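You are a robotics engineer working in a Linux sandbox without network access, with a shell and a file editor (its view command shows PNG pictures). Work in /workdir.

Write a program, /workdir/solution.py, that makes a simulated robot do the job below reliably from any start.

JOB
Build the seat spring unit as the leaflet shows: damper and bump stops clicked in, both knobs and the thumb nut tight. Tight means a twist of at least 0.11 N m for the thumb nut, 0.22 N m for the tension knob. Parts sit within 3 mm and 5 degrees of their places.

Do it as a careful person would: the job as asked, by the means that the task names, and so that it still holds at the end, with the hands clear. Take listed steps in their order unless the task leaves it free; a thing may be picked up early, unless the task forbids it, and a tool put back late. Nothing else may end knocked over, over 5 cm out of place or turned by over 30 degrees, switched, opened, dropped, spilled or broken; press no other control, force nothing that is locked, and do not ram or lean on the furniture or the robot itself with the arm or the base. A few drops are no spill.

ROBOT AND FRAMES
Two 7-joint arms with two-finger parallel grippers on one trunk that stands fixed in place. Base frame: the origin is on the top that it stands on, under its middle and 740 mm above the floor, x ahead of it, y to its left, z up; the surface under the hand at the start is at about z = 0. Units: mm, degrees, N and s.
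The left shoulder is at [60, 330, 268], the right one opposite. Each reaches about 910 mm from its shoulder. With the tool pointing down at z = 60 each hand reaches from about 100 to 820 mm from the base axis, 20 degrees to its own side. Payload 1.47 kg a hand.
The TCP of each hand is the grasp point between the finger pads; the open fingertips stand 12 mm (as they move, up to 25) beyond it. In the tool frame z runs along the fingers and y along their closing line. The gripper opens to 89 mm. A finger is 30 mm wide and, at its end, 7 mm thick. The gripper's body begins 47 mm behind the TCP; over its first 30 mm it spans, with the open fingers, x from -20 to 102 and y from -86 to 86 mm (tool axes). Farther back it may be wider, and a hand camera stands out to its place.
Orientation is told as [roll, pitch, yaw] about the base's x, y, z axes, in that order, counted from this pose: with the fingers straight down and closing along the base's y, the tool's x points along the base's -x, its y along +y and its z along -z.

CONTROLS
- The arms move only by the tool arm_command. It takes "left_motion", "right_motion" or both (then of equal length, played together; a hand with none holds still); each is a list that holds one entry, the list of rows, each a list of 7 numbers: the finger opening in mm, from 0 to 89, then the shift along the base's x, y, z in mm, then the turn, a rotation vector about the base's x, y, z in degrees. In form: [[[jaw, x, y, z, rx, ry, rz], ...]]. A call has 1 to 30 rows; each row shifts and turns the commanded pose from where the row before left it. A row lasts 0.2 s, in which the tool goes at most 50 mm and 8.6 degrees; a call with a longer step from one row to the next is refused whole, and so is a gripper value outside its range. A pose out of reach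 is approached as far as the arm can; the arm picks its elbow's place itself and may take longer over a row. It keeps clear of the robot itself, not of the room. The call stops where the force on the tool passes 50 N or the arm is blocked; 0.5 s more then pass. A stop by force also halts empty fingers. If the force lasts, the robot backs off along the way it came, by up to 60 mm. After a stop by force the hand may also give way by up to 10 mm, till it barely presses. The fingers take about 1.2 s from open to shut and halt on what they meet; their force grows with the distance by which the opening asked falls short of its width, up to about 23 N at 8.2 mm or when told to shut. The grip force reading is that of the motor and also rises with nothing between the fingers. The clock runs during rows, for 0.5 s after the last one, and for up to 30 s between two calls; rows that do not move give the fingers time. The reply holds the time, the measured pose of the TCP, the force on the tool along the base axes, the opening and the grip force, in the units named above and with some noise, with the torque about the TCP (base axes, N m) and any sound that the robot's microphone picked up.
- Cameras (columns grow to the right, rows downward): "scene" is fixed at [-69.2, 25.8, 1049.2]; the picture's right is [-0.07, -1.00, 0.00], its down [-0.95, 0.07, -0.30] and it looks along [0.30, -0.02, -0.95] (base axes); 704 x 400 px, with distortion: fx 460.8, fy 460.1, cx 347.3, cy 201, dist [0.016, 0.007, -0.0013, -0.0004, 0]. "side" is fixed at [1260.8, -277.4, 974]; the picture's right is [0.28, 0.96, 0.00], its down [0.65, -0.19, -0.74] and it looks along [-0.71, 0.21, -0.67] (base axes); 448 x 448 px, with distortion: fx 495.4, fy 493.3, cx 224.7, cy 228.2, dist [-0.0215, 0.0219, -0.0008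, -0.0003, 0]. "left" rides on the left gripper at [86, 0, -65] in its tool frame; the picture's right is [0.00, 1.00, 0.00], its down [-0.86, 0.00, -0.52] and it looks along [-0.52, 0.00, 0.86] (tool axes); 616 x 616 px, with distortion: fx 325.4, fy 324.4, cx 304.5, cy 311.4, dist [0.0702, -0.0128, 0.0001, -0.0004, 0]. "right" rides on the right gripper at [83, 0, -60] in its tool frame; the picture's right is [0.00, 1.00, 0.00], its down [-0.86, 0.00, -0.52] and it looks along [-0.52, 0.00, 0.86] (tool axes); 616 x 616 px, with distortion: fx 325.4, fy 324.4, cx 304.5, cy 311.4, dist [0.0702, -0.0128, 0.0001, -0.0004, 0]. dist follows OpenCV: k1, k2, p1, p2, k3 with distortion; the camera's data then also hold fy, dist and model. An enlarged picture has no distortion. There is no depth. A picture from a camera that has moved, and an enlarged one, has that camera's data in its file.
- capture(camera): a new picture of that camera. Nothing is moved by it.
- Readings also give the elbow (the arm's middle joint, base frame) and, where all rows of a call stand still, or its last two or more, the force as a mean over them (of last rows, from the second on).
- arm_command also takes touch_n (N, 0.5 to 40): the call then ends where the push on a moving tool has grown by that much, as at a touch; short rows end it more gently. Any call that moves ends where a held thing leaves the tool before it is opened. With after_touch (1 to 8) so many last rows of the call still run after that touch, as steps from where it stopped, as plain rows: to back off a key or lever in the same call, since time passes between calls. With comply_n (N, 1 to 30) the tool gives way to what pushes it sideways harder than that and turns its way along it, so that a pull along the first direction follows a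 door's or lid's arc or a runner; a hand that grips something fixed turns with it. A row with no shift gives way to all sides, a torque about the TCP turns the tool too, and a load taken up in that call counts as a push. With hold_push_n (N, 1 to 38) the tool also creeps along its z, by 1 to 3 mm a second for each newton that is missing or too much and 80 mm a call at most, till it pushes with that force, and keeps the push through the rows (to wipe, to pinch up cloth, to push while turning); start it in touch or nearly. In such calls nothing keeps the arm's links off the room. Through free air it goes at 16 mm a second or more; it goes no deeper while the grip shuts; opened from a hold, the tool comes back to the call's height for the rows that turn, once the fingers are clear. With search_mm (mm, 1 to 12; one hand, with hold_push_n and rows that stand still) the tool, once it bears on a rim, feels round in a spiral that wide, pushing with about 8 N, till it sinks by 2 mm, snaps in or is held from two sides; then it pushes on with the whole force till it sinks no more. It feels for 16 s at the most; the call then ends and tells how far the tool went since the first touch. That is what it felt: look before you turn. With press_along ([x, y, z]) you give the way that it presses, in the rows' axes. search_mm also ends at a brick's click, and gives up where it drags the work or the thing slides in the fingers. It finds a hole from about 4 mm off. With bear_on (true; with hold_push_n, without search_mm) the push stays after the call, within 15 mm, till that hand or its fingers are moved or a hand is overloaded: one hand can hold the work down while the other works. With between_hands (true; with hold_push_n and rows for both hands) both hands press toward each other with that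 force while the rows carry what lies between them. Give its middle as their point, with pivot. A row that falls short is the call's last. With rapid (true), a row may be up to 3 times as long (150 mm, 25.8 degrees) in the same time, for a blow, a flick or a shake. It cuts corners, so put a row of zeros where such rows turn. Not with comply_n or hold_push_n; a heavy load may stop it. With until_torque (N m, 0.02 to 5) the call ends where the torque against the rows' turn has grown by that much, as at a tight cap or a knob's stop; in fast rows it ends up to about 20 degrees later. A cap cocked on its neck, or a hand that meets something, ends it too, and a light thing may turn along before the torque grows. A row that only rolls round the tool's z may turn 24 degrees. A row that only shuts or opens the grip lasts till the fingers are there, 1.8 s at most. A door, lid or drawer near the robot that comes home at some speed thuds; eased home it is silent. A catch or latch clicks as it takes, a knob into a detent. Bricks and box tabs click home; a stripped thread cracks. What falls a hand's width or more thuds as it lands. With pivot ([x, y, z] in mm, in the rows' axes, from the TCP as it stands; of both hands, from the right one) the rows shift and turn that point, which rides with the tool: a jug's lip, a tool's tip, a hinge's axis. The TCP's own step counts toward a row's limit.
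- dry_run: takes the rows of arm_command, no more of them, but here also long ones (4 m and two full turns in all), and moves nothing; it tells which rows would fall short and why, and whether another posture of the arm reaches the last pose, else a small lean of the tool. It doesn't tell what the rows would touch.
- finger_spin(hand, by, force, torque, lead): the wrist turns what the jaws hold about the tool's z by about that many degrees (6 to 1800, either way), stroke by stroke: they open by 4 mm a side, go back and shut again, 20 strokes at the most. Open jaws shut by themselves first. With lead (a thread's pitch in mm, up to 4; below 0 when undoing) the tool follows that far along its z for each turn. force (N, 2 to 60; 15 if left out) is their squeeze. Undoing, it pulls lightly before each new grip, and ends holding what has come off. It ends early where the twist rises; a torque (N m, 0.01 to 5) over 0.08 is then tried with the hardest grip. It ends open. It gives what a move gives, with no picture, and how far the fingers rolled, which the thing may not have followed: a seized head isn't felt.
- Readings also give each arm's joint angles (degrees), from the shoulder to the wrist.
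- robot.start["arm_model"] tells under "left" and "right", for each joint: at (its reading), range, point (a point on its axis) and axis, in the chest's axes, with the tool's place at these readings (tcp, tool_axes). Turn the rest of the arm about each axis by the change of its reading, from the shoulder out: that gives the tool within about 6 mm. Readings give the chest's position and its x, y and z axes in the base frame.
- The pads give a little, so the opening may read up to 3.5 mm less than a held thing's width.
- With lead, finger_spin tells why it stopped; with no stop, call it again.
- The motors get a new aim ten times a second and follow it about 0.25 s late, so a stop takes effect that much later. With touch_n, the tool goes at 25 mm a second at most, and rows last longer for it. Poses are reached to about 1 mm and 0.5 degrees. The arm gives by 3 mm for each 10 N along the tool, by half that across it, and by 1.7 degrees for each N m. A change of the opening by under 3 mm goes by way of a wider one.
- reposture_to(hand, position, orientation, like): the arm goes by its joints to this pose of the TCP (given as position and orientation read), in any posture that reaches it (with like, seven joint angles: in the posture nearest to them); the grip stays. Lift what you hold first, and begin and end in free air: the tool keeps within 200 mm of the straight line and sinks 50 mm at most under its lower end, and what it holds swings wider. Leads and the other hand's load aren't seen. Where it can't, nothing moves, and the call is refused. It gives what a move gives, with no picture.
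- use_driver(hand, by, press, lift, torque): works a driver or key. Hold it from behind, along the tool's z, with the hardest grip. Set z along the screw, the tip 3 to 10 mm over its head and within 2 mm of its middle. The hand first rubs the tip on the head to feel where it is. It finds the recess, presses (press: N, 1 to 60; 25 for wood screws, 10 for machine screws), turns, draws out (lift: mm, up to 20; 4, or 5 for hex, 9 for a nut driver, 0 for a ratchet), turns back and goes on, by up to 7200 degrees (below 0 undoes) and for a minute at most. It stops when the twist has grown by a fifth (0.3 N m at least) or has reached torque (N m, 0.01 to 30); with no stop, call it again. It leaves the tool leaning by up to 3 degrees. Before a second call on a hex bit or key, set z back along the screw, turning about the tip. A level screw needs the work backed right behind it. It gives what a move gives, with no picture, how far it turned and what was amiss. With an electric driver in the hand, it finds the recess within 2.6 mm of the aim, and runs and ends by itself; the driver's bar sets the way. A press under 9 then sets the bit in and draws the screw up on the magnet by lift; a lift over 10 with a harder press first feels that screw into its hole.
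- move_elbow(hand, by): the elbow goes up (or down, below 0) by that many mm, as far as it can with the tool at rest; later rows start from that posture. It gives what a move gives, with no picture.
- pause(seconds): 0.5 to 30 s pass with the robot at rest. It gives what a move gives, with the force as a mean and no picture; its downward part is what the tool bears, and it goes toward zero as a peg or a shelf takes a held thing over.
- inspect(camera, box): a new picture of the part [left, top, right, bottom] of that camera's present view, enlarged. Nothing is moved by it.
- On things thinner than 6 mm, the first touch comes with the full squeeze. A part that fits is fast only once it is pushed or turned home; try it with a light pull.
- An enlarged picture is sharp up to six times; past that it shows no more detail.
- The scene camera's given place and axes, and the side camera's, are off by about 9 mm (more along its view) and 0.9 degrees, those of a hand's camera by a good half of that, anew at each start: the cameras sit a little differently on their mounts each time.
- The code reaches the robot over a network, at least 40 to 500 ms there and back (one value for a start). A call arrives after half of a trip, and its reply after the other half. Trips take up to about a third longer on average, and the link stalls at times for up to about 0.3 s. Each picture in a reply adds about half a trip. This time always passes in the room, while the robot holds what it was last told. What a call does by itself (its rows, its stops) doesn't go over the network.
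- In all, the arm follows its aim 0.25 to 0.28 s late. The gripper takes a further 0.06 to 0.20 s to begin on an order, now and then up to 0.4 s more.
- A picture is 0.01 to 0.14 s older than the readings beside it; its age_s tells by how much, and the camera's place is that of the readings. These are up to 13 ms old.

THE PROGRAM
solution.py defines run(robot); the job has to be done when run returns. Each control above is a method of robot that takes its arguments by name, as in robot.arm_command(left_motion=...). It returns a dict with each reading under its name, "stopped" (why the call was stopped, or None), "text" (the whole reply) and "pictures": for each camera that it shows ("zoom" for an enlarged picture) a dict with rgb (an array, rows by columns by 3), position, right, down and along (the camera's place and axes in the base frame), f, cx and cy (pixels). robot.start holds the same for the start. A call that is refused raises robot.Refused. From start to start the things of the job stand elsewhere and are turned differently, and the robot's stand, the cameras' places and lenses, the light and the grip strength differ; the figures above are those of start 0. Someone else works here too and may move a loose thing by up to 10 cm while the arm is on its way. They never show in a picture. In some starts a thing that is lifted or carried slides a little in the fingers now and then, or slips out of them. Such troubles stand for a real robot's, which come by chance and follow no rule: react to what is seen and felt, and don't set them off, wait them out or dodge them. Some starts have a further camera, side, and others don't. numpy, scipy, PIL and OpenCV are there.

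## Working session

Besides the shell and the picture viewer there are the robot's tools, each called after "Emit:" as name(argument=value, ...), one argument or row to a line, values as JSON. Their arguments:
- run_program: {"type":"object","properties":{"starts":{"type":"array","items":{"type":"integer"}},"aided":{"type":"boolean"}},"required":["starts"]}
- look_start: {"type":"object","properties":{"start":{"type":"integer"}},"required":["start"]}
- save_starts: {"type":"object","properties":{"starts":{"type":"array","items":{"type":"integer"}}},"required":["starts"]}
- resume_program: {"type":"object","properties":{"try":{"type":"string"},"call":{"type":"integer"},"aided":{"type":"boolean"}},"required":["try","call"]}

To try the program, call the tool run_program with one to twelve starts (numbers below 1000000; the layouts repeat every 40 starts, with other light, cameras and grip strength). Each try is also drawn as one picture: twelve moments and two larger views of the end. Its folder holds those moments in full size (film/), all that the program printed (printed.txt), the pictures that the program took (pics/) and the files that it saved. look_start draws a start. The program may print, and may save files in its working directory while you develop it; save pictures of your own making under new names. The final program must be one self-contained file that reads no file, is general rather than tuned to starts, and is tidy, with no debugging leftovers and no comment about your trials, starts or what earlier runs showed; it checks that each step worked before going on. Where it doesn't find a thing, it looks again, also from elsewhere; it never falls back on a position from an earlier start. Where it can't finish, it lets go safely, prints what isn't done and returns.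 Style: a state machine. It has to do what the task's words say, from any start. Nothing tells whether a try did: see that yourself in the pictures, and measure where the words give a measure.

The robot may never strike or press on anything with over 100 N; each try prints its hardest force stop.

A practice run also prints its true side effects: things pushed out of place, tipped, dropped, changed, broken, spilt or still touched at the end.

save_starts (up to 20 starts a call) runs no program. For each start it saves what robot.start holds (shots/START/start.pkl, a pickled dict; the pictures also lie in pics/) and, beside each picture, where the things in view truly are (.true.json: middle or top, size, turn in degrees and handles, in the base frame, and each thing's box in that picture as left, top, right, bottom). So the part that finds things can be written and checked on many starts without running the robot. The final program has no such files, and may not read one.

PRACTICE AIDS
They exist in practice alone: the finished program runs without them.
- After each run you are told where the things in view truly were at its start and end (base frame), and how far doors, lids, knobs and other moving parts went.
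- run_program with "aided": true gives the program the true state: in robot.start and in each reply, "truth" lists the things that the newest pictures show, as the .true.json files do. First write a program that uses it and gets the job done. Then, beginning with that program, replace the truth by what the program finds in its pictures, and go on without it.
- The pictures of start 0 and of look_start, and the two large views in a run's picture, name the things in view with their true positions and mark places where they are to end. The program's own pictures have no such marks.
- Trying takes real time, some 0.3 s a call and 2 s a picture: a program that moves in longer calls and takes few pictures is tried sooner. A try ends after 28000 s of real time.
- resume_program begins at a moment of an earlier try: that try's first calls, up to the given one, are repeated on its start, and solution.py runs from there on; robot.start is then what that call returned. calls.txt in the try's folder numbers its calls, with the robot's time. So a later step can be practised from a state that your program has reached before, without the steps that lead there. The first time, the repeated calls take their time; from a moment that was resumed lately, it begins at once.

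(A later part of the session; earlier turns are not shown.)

Emit:
run_program(
  starts=[21,22,23,25,26,27,28,29,10,12,16],
  aided=true,
)

```text
start 21: the program ran to its end; ended at 1288 s after 405 calls; force stops 0; side effects: none; picture: runs/017_start21/film.png
truly, at the start (base frame, mm): spring unit base middle [330.0, 0.0, 64.0], turned -90.0 degrees; seat bracket middle [210.0, -5.0, 24.0], turned -82.0 degrees; rubber buffer middle [490.0, -372.0, 6.0], turned 108.0 degrees; spring cup middle [212.0, 381.0, 10.0], turned 118.0 degrees; coil spring middle [400.0, 189.0, 36.0], turned -48.0 degrees; guide bush middle [83.0, -70.0, 14.0], turned 31.0 degrees; spring cup middle [484.0, 304.0, 10.0], turned 24.0 degrees; coil spring middle [259.0, 265.0, 36.0], turned -79.0 degrees; guide bush middle [429.0, -145.0, 14.0], turned 144.0 degrees; damper middle [396.0, -355.0, 55.0], turned -90.0 degrees; thumb nut middle [205.0, -274.0, 9.0], turned 6.0 degrees; bump stop middle [371.0, -178.0, 24.0], turned -20.0 degrees; tension knob middle [222.0, -205.0, 12.0], turned -142.0 degrees; bump stop middle [208.0, -329.0, 24.0], turned -172.0 degrees; tension knob middle [99.0, -191.0, 12.0], turned 80.0 degrees; leaflet middle [585.0, 26.0, 133.0], turned -93.0 degrees
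truly, at the end (base frame, mm): spring unit base middle [330.0, 0.0, 64.0], turned -90.0 degrees; seat bracket middle [331.0, 0.0, 101.0], turned -90.0 degrees; rubber buffer middle [330.0, -1.0, 100.0], turned -26.0 degrees; spring cup middle [330.0, -100.0, 21.0], turned 88.0 degrees; coil spring middle [332.0, 99.0, 53.0], turned -47.0 degrees; guide bush middle [330.0, -100.0, 94.0], turned 32.0 degrees; spring cup middle [331.0, 100.0, 21.0], turned 30.0 degrees; coil spring middle [329.0, -99.0, 53.0], turned -109.0 degrees; guide bush middle [330.0, 101.0, 94.0], turned -81.0 degrees; damper middle [330.0, 0.0, 67.0], turned -30.0 degrees; thumb nut middle [330.0, 0.0, 114.0], turned -154.0 degrees; bump stop middle [330.0, 48.0, 27.0], turned 130.0 degrees; tension knob middle [330.0, 100.0, 119.0], turned 104.0 degrees; bump stop middle [330.0, -48.0, 27.0], turned -128.0 degrees; tension knob middle [330.0, -100.0, 119.0], turned -104.0 degrees
the bump stop has not clicked in
calls 406 real 1509 cpu 178 MB 307 began 13:34:25

start 22: the program ran to its end; ended at 1441 s after 490 calls; force stops 0; side effects: none; picture: runs/017_start22/film.png
truly, at the start (base frame, mm): spring unit base middle [550.0, -80.0, 64.0], turned 180.0 degrees; seat bracket middle [749.0, 138.0, 12.0], turned -25.0 degrees; rubber buffer middle [270.0, -347.0, 6.0], turned 69.0 degrees; spring cup middle [590.0, -187.0, 10.0], turned -89.0 degrees; coil spring middle [850.0, -300.0, 36.0], turned -71.0 degrees; guide bush middle [416.0, 69.0, 14.0], turned 72.0 degrees; spring cup middle [752.0, -13.0, 10.0], turned -65.0 degrees; coil spring middle [861.0, -187.0, 36.0], turned -122.0 degrees; guide bush middle [508.0, -183.0, 14.0], turned -68.0 degrees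; damper middle [207.0, -118.0, 55.0], turned 175.0 degrees; thumb nut middle [246.0, -221.0, 9.0], turned -131.0 degrees; bump stop middle [361.0, -194.0, 24.0], turned 140.0 degrees; tension knob middle [520.0, 204.0, 12.0], turned 6.0 degrees; bump stop middle [178.0, 13.0, 24.0], turned -7.0 degrees; tension knob middle [308.0, 122.0, 12.0], turned 33.0 degrees; parts rack middle [264.0, -97.0, 9.0], turned 175.0 degrees
truly, at the end (base frame, mm): spring unit base middle [550.0, -80.0, 64.0], turned 180.0 degrees; seat bracket middle [550.0, -80.0, 101.0], turned 0.0 degrees; rubber buffer middle [551.0, -80.0, 100.0], turned -158.0 degrees; spring cup middle [650.0, -81.0, 21.0], turned 140.0 degrees; coil spring middle [449.0, -81.0, 53.0], turned -104.0 degrees; guide bush middle [450.0, -80.0, 94.0], turned 69.0 degrees; spring cup middle [450.0, -80.0, 21.0], turned -151.0 degrees; coil spring middle [651.0, -81.0, 53.0], turned 164.0 degrees; guide bush middle [649.0, -81.0, 94.0], turned -22.0 degrees; damper middle [550.0, -80.0, 67.0], turned -170.0 degrees; thumb nut middle [550.0, -80.0, 114.0], turned 49.0 degrees; bump stop middle [598.0, -80.0, 27.0], turned 5.0 degrees; tension knob middle [450.0, -80.0, 119.0], turned -45.0 degrees; bump stop middle [502.0, -80.0, 27.0], turned -97.0 degrees; tension knob middle [650.0, -80.0, 119.0], turned -81.0 degrees
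pick: the fingers did not close on the spring as they should
calls 491 real 1606 cpu 163 MB 323 began 13:33:33

start 23: the program ran to its end; ended at 1438 s after 457 calls; force stops 1, the hardest at 50 N; side effects: none; picture: runs/017_start23/film.png
truly, at the start (base frame, mm): spring unit base middle [380.0, -50.0, 64.0], turned -90.0 degrees; seat bracket middle [181.0, -22.0, 21.0], turned -112.0 degrees; rubber buffer middle [170.0, -370.0, 6.0], turned 62.0 degrees; spring cup middle [498.0, 211.0, 10.0], turned -31.0 degrees; coil spring middle [484.0, -23.0, 36.0], turned 162.0 degrees; guide bush middle [317.0, -360.0, 14.0], turned 7.0 degrees; spring cup middle [262.0, 331.0, 10.0], turned 13.0 degrees; coil spring middle [484.0, 50.0, 36.0], turned 171.0 degrees; guide bush middle [152.0, -208.0, 14.0], turned 59.0 degrees; damper middle [469.0, -384.0, 55.0], turned -82.0 degrees; thumb nut middle [288.0, -427.0, 9.0], turned -64.0 degrees; bump stop middle [238.0, -286.0, 24.0], turned -9.0 degrees; tension knob middle [244.0, -225.0, 12.0], turned 68.0 degrees; bump stop middle [525.0, -463.0, 24.0], turned -48.0 degrees; tension knob middle [316.0, -284.0, 12.0], turned -161.0 degrees; parts rack middle [436.0, -333.0, 9.0], turned -82.0 degrees
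truly, at the end (base frame, mm): spring unit base middle [380.0, -50.0, 64.0], turned -90.0 degrees; seat bracket middle [380.0, -50.0, 101.0], turned 90.0 degrees; rubber buffer middle [379.0, -51.0, 100.0], turned -57.0 degrees; spring cup middle [380.0, 49.0, 21.0], turned 24.0 degrees; coil spring middle [379.0, 48.0, 53.0], turned 11.0 degrees; guide bush middle [379.0, 50.0, 94.0], turned -142.0 degrees; spring cup middle [380.0, -151.0, 21.0], turned -52.0 degrees; coil spring middle [381.0, -150.0, 53.0], turned 141.0 degrees; guide bush middle [380.0, -150.0, 94.0], turned 20.0 degrees; damper middle [380.0, -50.0, 67.0], turned -37.0 degrees; thumb nut middle [380.0, -50.0, 114.0], turned -158.0 degrees; bump stop middle [380.0, -2.0, 27.0], turned 60.0 degrees; tension knob middle [380.0, -150.0, 119.0], turned -10.0 degrees; bump stop middle [380.0, -98.0, 27.0], turned 45.0 degrees; tension knob middle [380.0, 50.0, 119.0], turned 68.0 degrees
line_up: the part slipped out of the fingers
the bump stop has not clicked in
carry: the part slipped out of the fingers
calls 458 real 1641 cpu 229 MB 313 began 13:33:56

start 25: the program ran to its end; ended at 1212 s after 367 calls; force stops 0; side effects: none; picture: runs/017_start25/film.png
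truly, at the start (base frame, mm): spring unit base middle [380.0, -200.0, 64.0], turned -90.0 degrees; seat bracket middle [264.0, -241.0, 24.0], turned -97.0 degrees; rubber buffer middle [286.0, -537.0, 6.0], turned 78.0 degrees; spring cup middle [462.0, 8.0, 10.0], turned -94.0 degrees; coil spring middle [480.0, -182.0, 36.0], turned 68.0 degrees; guide bush middle [491.0, -558.0, 14.0], turned -17.0 degrees; spring cup middle [290.0, 207.0, 10.0], turned -126.0 degrees; coil spring middle [441.0, 182.0, 36.0], turned -148.0 degrees; guide bush middle [428.0, -409.0, 14.0], turned 161.0 degrees; damper middle [404.0, -609.0, 55.0], turned -99.0 degrees; thumb nut middle [160.0, -216.0, 9.0], turned 176.0 degrees; bump stop middle [478.0, -342.0, 24.0], turned 179.0 degrees; tension knob middle [194.0, -451.0, 12.0], turned -48.0 degrees; bump stop middle [189.0, -523.0, 24.0], turned -31.0 degrees; tension knob middle [182.0, -54.0, 12.0], turned -32.0 degrees; leaflet middle [639.0, -200.0, 133.0], turned -90.0 degrees
truly, at the end (base frame, mm): spring unit base middle [380.0, -200.0, 64.0], turned -90.0 degrees; seat bracket middle [381.0, -200.0, 101.0], turned -90.0 degrees; rubber buffer middle [380.0, -200.0, 100.0], turned 168.0 degrees; spring cup middle [380.0, -99.0, 21.0], turned -89.0 degrees; coil spring middle [380.0, -301.0, 53.0], turned 83.0 degrees; guide bush middle [380.0, -300.0, 94.0], turned 89.0 degrees; spring cup middle [380.0, -300.0, 21.0], turned -56.0 degrees; coil spring middle [380.0, -98.0, 53.0], turned -58.0 degrees; guide bush middle [380.0, -100.0, 94.0], turned 12.0 degrees; damper middle [380.0, -200.0, 67.0], turned -9.0 degrees; thumb nut middle [380.0, -200.0, 114.0], turned 12.0 degrees; bump stop middle [380.0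, -152.0, 27.0], turned -15.0 degrees; tension knob middle [380.0, -300.0, 119.0], turned -160.0 degrees; bump stop middle [380.0, -248.0, 27.0], turned -45.0 degrees; tension knob middle [380.0, -100.0, 119.0], turned 102.0 degrees
calls 368 real 1403 cpu 134 MB 304 began 13:33:36

start 26: the program ran to its end; ended at 639 s after 312 calls; force stops 0; side effects: none; picture: runs/017_start26/film.png
truly, at the start (base frame, mm): spring unit base middle [414.0, 66.0, 64.0], turned -91.0 degrees; seat bracket middle [256.0, 48.0, 24.0], turned 81.0 degrees; rubber buffer middle [213.0, -217.0, 6.0], turned 62.0 degrees; spring cup middle [311.0, 297.0, 10.0], turned 156.0 degrees; coil spring middle [542.0, 356.0, 36.0], turned -151.0 degrees; guide bush middle [291.0, -300.0, 14.0], turned 118.0 degrees; spring cup middle [210.0, 377.0, 10.0], turned 40.0 degrees; coil spring middle [351.0, 387.0, 36.0], turned 55.0 degrees; guide bush middle [267.0, -391.0, 14.0], turned 63.0 degrees; damper middle [481.0, -228.0, 55.0], turned -91.0 degrees; thumb nut middle [501.0, -4.0, 9.0], turned -178.0 degrees; bump stop middle [238.0, -130.0, 24.0], turned 5.0 degrees; tension knob middle [470.0, -358.0, 12.0], turned -122.0 degrees; bump stop middle [150.0, -37.0, 24.0], turned 96.0 degrees; tension knob middle [350.0, -150.0, 12.0], turned 38.0 degrees; parts rack middle [456.0, -172.0, 9.0], turned -91.0 degrees
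truly, at the end (base frame, mm): spring unit base middle [414.0, 66.0, 64.0], turned -91.0 degrees; seat bracket middle [256.0, 48.0, 24.0], turned 81.0 degrees; rubber buffer middle [213.0, -217.0, 6.0], turned 62.0 degrees; spring cup middle [416.0, 166.0, 22.0], turned -27.0 degrees; coil spring middle [542.0, 356.0, 36.0], turned -151.0 degrees; guide bush middle [291.0, -300.0, 14.0], turned 118.0 degrees; spring cup middle [127.0, 399.0, 10.0], turned 40.0 degrees; coil spring middle [351.0, 387.0, 36.0], turned 55.0 degrees; guide bush middle [267.0, -391.0, 14.0], turned 63.0 degrees; damper middle [414.0, 66.0, 67.0], turned -76.0 degrees; thumb nut middle [501.0, -4.0, 9.0], turned -178.0 degrees; bump stop middle [414.0, 114.0, 27.0], turned 165.0 degrees; tension knob middle [470.0, -358.0, 12.0], turned -122.0 degrees; bump stop middle [413.0, 18.0, 27.0], turned 96.0 degrees; tension knob middle [350.0, -150.0, 12.0], turned 38.0 degrees
pick: the fingers did not close on the spring cup as they should
pick: arm_command was refused: row 1 steps farther than a row can; nothing moved
pick: arm_command was refused: row 1 steps farther than a row can; nothing moved
pick: arm_command was refused: row 1 steps farther than a row can; nothing moved
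pick: arm_command was refused: row 1 steps farther than a row can; nothing moved
pick: arm_command was refused: row 1 steps farther than a row can; nothing moved
pick: arm_command was refused: row 1 steps farther than a row can; nothing moved
pick: arm_command was refused: row 1 steps farther than a row can; nothing moved
pick: arm_command was refused: row 1 steps farther than a row can; nothing moved
pick: arm_command was refused: row 1 steps farther than a row can; nothing moved
not done: 1 x spring cup
not done: 2 x spring
not done: 1 x bracket
not done: 2 x guide bush
not done: 2 x tension knob
not done: 1 x rubber buffer
not done: 1 x thumb nut
calls 313 real 996 cpu 250 MB 317 began 13:34:00

start 27: the program ran to its end; ended at 1311 s after 402 calls; force stops 0; side effects: none; picture: runs/017_start27/film.png
truly, at the start (base frame, mm): spring unit base middle [380.0, -50.0, 64.0], turned -90.0 degrees; seat bracket middle [143.0, -120.0, 20.0], turned -5.0 degrees; rubber buffer middle [466.0, -496.0, 6.0], turned 160.0 degrees; spring cup middle [214.0, 67.0, 10.0], turned -171.0 degrees; coil spring middle [285.0, 53.0, 36.0], turned -4.0 degrees; guide bush middle [264.0, -229.0, 14.0], turned -97.0 degrees; spring cup middle [260.0, 326.0, 10.0], turned 177.0 degrees; coil spring middle [244.0, 173.0, 36.0], turned -168.0 degrees; guide bush middle [273.0, -467.0, 14.0], turned -162.0 degrees; damper middle [427.0, -400.0, 55.0], turned -91.0 degrees; thumb nut middle [476.0, -204.0, 9.0], turned -50.0 degrees; bump stop middle [405.0, -516.0, 24.0], turned -128.0 degrees; tension knob middle [265.0, -315.0, 12.0], turned 153.0 degrees; bump stop middle [503.0, -263.0, 24.0], turned 158.0 degrees; tension knob middle [493.0, -63.0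, 12.0], turned 66.0 degrees; parts rack middle [402.0, -345.0, 9.0], turned -91.0 degrees
truly, at the end (base frame, mm): spring unit base middle [380.0, -50.0, 64.0], turned -90.0 degrees; seat bracket middle [380.0, -50.0, 101.0], turned 90.0 degrees; rubber buffer middle [380.0, -51.0, 100.0], turned 40.0 degrees; spring cup middle [380.0, 50.0, 21.0], turned -73.0 degrees; coil spring middle [380.0, 49.0, 53.0], turned 101.0 degrees; guide bush middle [381.0, 50.0, 94.0], turned 173.0 degrees; spring cup middle [379.0, -150.0, 21.0], turned 123.0 degrees; coil spring middle [379.0, -149.0, 53.0], turned -93.0 degrees; guide bush middle [380.0, -149.0, 94.0], turned -88.0 degrees; damper middle [380.0, -50.0, 67.0], turned -31.0 degrees; thumb nut middle [380.0, -50.0, 114.0], turned -108.0 degrees; bump stop middle [380.0, -2.0, 27.0], turned 141.0 degrees; tension knob middle [380.0, -150.0, 119.0], turned -12.0 degrees; bump stop middle [380.0, -98.0, 27.0], turned 128.0 degrees; tension knob middle [380.0, 50.0, 119.0], turned 7.0 degrees
pick: the fingers did not close on the guide bush as they should
calls 403 real 1471 cpu 134 MB 312 began 13:33:34

start 28: the program ran to its end; ended at 1185 s after 399 calls; force stops 0; side effects: none; picture: runs/017_start28/film.png
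truly, at the start (base frame, mm): spring unit base middle [360.0, 177.0, 64.0], turned 92.0 degrees; seat bracket middle [188.0, 154.0, 14.0], turned -73.0 degrees; rubber buffer middle [230.0, -221.0, 6.0], turned -162.0 degrees; spring cup middle [516.0, 446.0, 10.0], turned 134.0 degrees; coil spring middle [468.0, 257.0, 36.0], turned -11.0 degrees; guide bush middle [454.0, -46.0, 14.0], turned -176.0 degrees; spring cup middle [415.0, 375.0, 10.0], turned 83.0 degrees; coil spring middle [188.0, 346.0, 36.0], turned 157.0 degrees; guide bush middle [588.0, -258.0, 14.0], turned -83.0 degrees; damper middle [531.0, -319.0, 55.0], turned -82.0 degrees; thumb nut middle [224.0, -356.0, 9.0], turned 69.0 degrees; bump stop middle [269.0, -267.0, 24.0], turned -88.0 degrees; tension knob middle [337.0, -106.0, 12.0], turned 129.0 degrees; bump stop middle [393.0, -26.0, 24.0], turned 48.0 degrees; tension knob middle [165.0, -87.0, 12.0], turned -127.0 degrees; leaflet middle [644.0, 51.0, 133.0], turned -90.0 degrees
truly, at the end (base frame, mm): spring unit base middle [360.0, 177.0, 64.0], turned 92.0 degrees; seat bracket middle [359.0, 177.0, 101.0], turned 92.0 degrees; rubber buffer middle [360.0, 177.0, 100.0], turned -84.0 degrees; spring cup middle [355.0, 277.0, 21.0], turned 162.0 degrees; coil spring middle [364.0, 77.0, 53.0], turned 20.0 degrees; guide bush middle [364.0, 77.0, 94.0], turned 6.0 degrees; spring cup middle [364.0, 77.0, 21.0], turned -34.0 degrees; coil spring middle [354.0, 276.0, 53.0], turned 70.0 degrees; guide bush middle [355.0, 277.0, 94.0], turned -54.0 degrees; damper middle [360.0, 177.0, 67.0], turned -35.0 degrees; thumb nut middle [360.0, 177.0, 114.0], turned -30.0 degrees; bump stop middle [362.0, 129.0, 27.0], turned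 -115.0 degrees; tension knob middle [364.0, 77.0, 119.0], turned 122.0 degrees; bump stop middle [358.0, 225.0, 27.0], turned 140.0 degrees; tension knob middle [356.0, 277.0, 119.0], turned 71.0 degrees
calls 400 real 1349 cpu 130 MB 303 began 13:33:59

start 29: the program ran to its end; ended at 1556 s after 537 calls; force stops 0; side effects: none; picture: runs/017_start29/film.png
truly, at the start (base frame, mm): spring unit base middle [397.0, 159.0, 64.0], turned -89.0 degrees; seat bracket middle [169.0, 174.0, 14.0], turned -155.0 degrees; rubber buffer middle [103.0, -90.0, 6.0], turned 98.0 degrees; spring cup middle [119.0, 485.0, 10.0], turned -179.0 degrees; coil spring middle [323.0, 387.0, 36.0], turned -45.0 degrees; guide bush middle [546.0, -151.0, 14.0], turned 171.0 degrees; spring cup middle [479.0, 477.0, 10.0], turned 4.0 degrees; coil spring middle [416.0, 379.0, 36.0], turned 37.0 degrees; guide bush middle [352.0, -14.0, 14.0], turned 169.0 degrees; damper middle [446.0, -211.0, 55.0], turned -88.0 degrees; thumb nut middle [279.0, 8.0, 9.0], turned 122.0 degrees; bump stop middle [349.0, -340.0, 24.0], turned -56.0 degrees; tension knob middle [301.0, -124.0, 12.0], turned 106.0 degrees; bump stop middle [574.0, -209.0, 24.0], turned -41.0 degrees; tension knob middle [176.0, 51.0, 12.0], turned 56.0 degrees; leaflet middle [600.0, 156.0, 133.0], turned -89.0 degrees
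truly, at the end (base frame, mm): spring unit base middle [397.0, 159.0, 64.0], turned -89.0 degrees; seat bracket middle [396.0, 159.0, 101.0], turned -90.0 degrees; rubber buffer middle [397.0, 159.0, 100.0], turned 100.0 degrees; spring cup middle [399.0, 59.0, 21.0], turned -29.0 degrees; coil spring middle [399.0, 59.0, 53.0], turned -150.0 degrees; guide bush middle [395.0, 259.0, 94.0], turned -61.0 degrees; spring cup middle [395.0, 258.0, 21.0], turned 7.0 degrees; coil spring middle [395.0, 257.0, 53.0], turned 8.0 degrees; guide bush middle [398.0, 59.0, 94.0], turned -26.0 degrees; damper middle [397.0, 159.0, 67.0], turned 3.0 degrees; thumb nut middle [397.0, 159.0, 114.0], turned -151.0 degrees; bump stop middle [397.0, 111.0, 27.0], turned -14.0 degrees; tension knob middle [396.0, 259.0, 119.0], turned 5.0 degrees; bump stop middle [396.0, 207.0, 27.0], turned 107.0 degrees; tension knob middle [398.0, 59.0, 119.0], turned -38.0 degrees
carry: the part slipped out of the fingers
the bump stop is not in its place
pick: the part slipped out of the fingers
carry: the part slipped out of the fingers
carry: the part slipped out of the fingers
calls 538 real 1854 cpu 303 MB 302 began 13:33:36

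start 10: the program ran to its end; ended at 1360 s after 471 calls; force stops 0; side effects: none; picture: runs/017_start10/film.png
truly, at the start (base frame, mm): spring unit base middle [396.0, -74.0, 64.0], turned 87.0 degrees; seat bracket middle [215.0, -128.0, 24.0], turned 81.0 degrees; spring cup middle [99.0, 212.0, 10.0], turned 22.0 degrees; coil spring middle [267.0, 375.0, 36.0], turned -44.0 degrees; guide bush middle [397.0, -542.0, 14.0], turned 32.0 degrees; spring cup middle [275.0, 114.0, 10.0], turned 121.0 degrees; coil spring middle [411.0, 116.0, 36.0], turned -92.0 degrees; guide bush middle [486.0, -145.0, 14.0], turned -68.0 degrees; damper middle [453.0, -411.0, 55.0], turned -84.0 degrees; thumb nut middle [249.0, -494.0, 9.0], turned -124.0 degrees; bump stop middle [541.0, -435.0, 24.0], turned 37.0 degrees; tension knob middle [312.0, -295.0, 12.0], turned 28.0 degrees; bump stop middle [531.0, -350.0, 24.0], turned 128.0 degrees; tension knob middle [57.0, -229.0, 12.0], turned 119.0 degrees; parts rack middle [421.0, -359.0, 9.0], turned -84.0 degrees; leaflet middle [628.0, -81.0, 133.0], turned -91.0 degrees
truly, at the end (base frame, mm): spring unit base middle [396.0, -74.0, 64.0], turned 87.0 degrees; seat bracket middle [396.0, -74.0, 101.0], turned 87.0 degrees; rubber buffer middle [395.0, -75.0, 100.0], turned -49.0 degrees; spring cup middle [391.0, -175.0, 21.0], turned -69.0 degrees; coil spring middle [390.0, -176.0, 53.0], turned -62.0 degrees; guide bush middle [391.0, -174.0, 94.0], turned 104.0 degrees; spring cup middle [401.0, 25.0, 21.0], turned -139.0 degrees; coil spring middle [401.0, 26.0, 53.0], turned 11.0 degrees; guide bush middle [401.0, 26.0, 94.0], turned 62.0 degrees; damper middle [396.0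, -74.0, 67.0], turned -41.0 degrees; thumb nut middle [396.0, -74.0, 114.0], turned 159.0 degrees; bump stop middle [398.0, -26.0, 27.0], turned -132.0 degrees; tension knob middle [400.0, 26.0, 119.0], turned -115.0 degrees; bump stop middle [393.0, -122.0, 27.0], turned -24.0 degrees; tension knob middle [391.0, -174.0, 119.0], turned -72.0 degrees
pick: the fingers did not close on the spring as they should
a rubber buffer is missing
calls 472 real 1465 cpu 143 MB 303 began 13:34:23

start 12: the program ran to its end; ended at 1463 s after 501 calls; force stops 0; side effects: none; picture: runs/017_start12/film.png
truly, at the start (base frame, mm): spring unit base middle [600.0, -30.0, 64.0], turned 180.0 degrees; seat bracket middle [628.0, 214.0, 14.0], turned -116.0 degrees; rubber buffer middle [332.0, 176.0, 6.0], turned 20.0 degrees; spring cup middle [855.0, 188.0, 10.0], turned 127.0 degrees; coil spring middle [615.0, -134.0, 36.0], turned -146.0 degrees; guide bush middle [325.0, 91.0, 14.0], turned -148.0 degrees; spring cup middle [868.0, 47.0, 10.0], turned -171.0 degrees; coil spring middle [745.0, 209.0, 36.0], turned -85.0 degrees; guide bush middle [217.0, -214.0, 14.0], turned -133.0 degrees; damper middle [248.0, -125.0, 55.0], turned -165.0 degrees; thumb nut middle [137.0, 71.0, 9.0], turned -59.0 degrees; bump stop middle [258.0, 63.0, 24.0], turned 28.0 degrees; tension knob middle [241.0, 134.0, 12.0], turned 114.0 degrees; bump stop middle [150.0, -2.0, 24.0], turned 138.0 degrees; tension knob middle [453.0, 145.0, 12.0], turned -158.0 degrees; bracket rest middle [579.0, 131.0, 6.0], turned 167.0 degrees
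truly, at the end (base frame, mm): spring unit base middle [600.0, -30.0, 64.0], turned 180.0 degrees; seat bracket middle [600.0, -30.0, 101.0], turned 0.0 degrees; rubber buffer middle [600.0, -30.0, 100.0], turned -145.0 degrees; spring cup middle [699.0, -31.0, 21.0], turned 20.0 degrees; coil spring middle [501.0, -29.0, 53.0], turned -176.0 degrees; guide bush middle [500.0, -31.0, 94.0], turned 16.0 degrees; spring cup middle [500.0, -30.0, 21.0], turned 117.0 degrees; coil spring middle [700.0, -30.0, 53.0], turned -40.0 degrees; guide bush middle [700.0, -30.0, 94.0], turned -45.0 degrees; damper middle [600.0, -30.0, 67.0], turned 75.0 degrees; thumb nut middle [600.0, -30.0, 114.0], turned -29.0 degrees; bump stop middle [648.0, -31.0, 27.0], turned -15.0 degrees; tension knob middle [700.0, -31.0, 119.0], turned 129.0 degrees; bump stop middle [552.0, -30.0, 27.0], turned 151.0 degrees; tension knob middle [500.0, -30.0, 119.0], turned 33.0 degrees
carry: the part slipped out of the fingers
the bump stop is not in its place
carry: the part slipped out of the fingers
carry: reposture_to was refused: it found no way there; nothing moved
calls 502 real 1662 cpu 213 MB 334 began 13:34:17

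start 16: the program ran to its end; ended at 1287 s after 398 calls; force stops 0; side effects: none; picture: runs/017_start16/film.png
truly, at the start (base frame, mm): spring unit base middle [472.0, 32.0, 64.0], turned 90.0 degrees; seat bracket middle [196.0, 146.0, 12.0], turned 94.0 degrees; rubber buffer middle [197.0, -119.0, 6.0], turned -131.0 degrees; spring cup middle [354.0, 41.0, 10.0], turned -134.0 degrees; coil spring middle [520.0, 399.0, 36.0], turned 172.0 degrees; guide bush middle [287.0, -109.0, 14.0], turned -104.0 degrees; spring cup middle [324.0, 216.0, 10.0], turned 117.0 degrees; coil spring middle [403.0, 289.0, 36.0], turned -80.0 degrees; guide bush middle [240.0, -194.0, 14.0], turned 31.0 degrees; damper middle [426.0, -298.0, 55.0], turned -91.0 degrees; thumb nut middle [509.0, -281.0, 9.0], turned 80.0 degrees; bump stop middle [267.0, -49.0, 24.0], turned 0.0 degrees; tension knob middle [109.0, -93.0, 12.0], turned -82.0 degrees; bump stop middle [318.0, -386.0, 24.0], turned -179.0 degrees; tension knob middle [442.0, -428.0, 12.0], turned -64.0 degrees; parts rack middle [401.0, -242.0, 9.0], turned -91.0 degrees
truly, at the end (base frame, mm): spring unit base middle [472.0, 31.0, 64.0], turned 90.0 degrees; seat bracket middle [472.0, 32.0, 101.0], turned -90.0 degrees; rubber buffer middle [473.0, 31.0, 100.0], turned -11.0 degrees; spring cup middle [473.0, -69.0, 21.0], turned -39.0 degrees; coil spring middle [473.0, -68.0, 53.0], turned -169.0 degrees; guide bush middle [472.0, 131.0, 94.0], turned -89.0 degrees; spring cup middle [472.0, 130.0, 21.0], turned -141.0 degrees; coil spring middle [473.0, 129.0, 53.0], turned -35.0 degrees; guide bush middle [473.0, -69.0, 94.0], turned 64.0 degrees; damper middle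 [472.0, 31.0, 67.0], turned -61.0 degrees; thumb nut middle [472.0, 31.0, 114.0], turned -19.0 degrees; bump stop middle [472.0, 79.0, 27.0], turned 135.0 degrees; tension knob middle [472.0, -69.0, 119.0], turned 76.0 degrees; bump stop middle [472.0, -17.0, 27.0], turned 103.0 degrees; tension knob middle [472.0, 131.0, 119.0], turned -61.0 degrees
insert: the bump stop does not go in
pick: the part slipped out of the fingers
calls 399 real 1360 cpu 115 MB 301 began 13:34:01
```

```bash
cd /workdir; wc -l src/*.py; ls runs | tail -15; cat dev/build.sh; cat dev/d.sh
```

```text
    78 src/a_head.py
   156 src/b_shapes.py
   117 src/c_parts.py
   220 src/d_view.py
   391 src/e_arm.py
   405 src/f_find.py
   325 src/g_plan.py
   510 src/h_job.py
  2202 total
016_start3
016_start4
016_start5
016_start7
017_start10
017_start12
017_start16
017_start21
017_start22
017_start23
017_start25
017_start26
017_start27
017_start28
017_start29
#!/bin/bash
# build.sh [extra dev files]: with arguments adds the recorder
cd /workdir
if [ $# = 0 ]; then cat src/*.py > solution.py; else cat src/*.py "$@" dev/rec.py > solution.py; fi
python -m py_compile solution.py
#!/bin/bash
# d.sh RUN [pattern]: condensed notes
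grep -v -E "found|^$" $(ls -d /workdir/runs/$1 | tail -1)/dbg.txt | sed -E 's/stopped in row ([0-9]+) \((left|right) hand\):/STOP/; s/the force on the tool changed by as much as was asked/touch/; s/; the commanded pose.*//; s/ +/ /g; s/\[ /[/g; s/ \]/]/g' | cut -c1-${2:-170}
```

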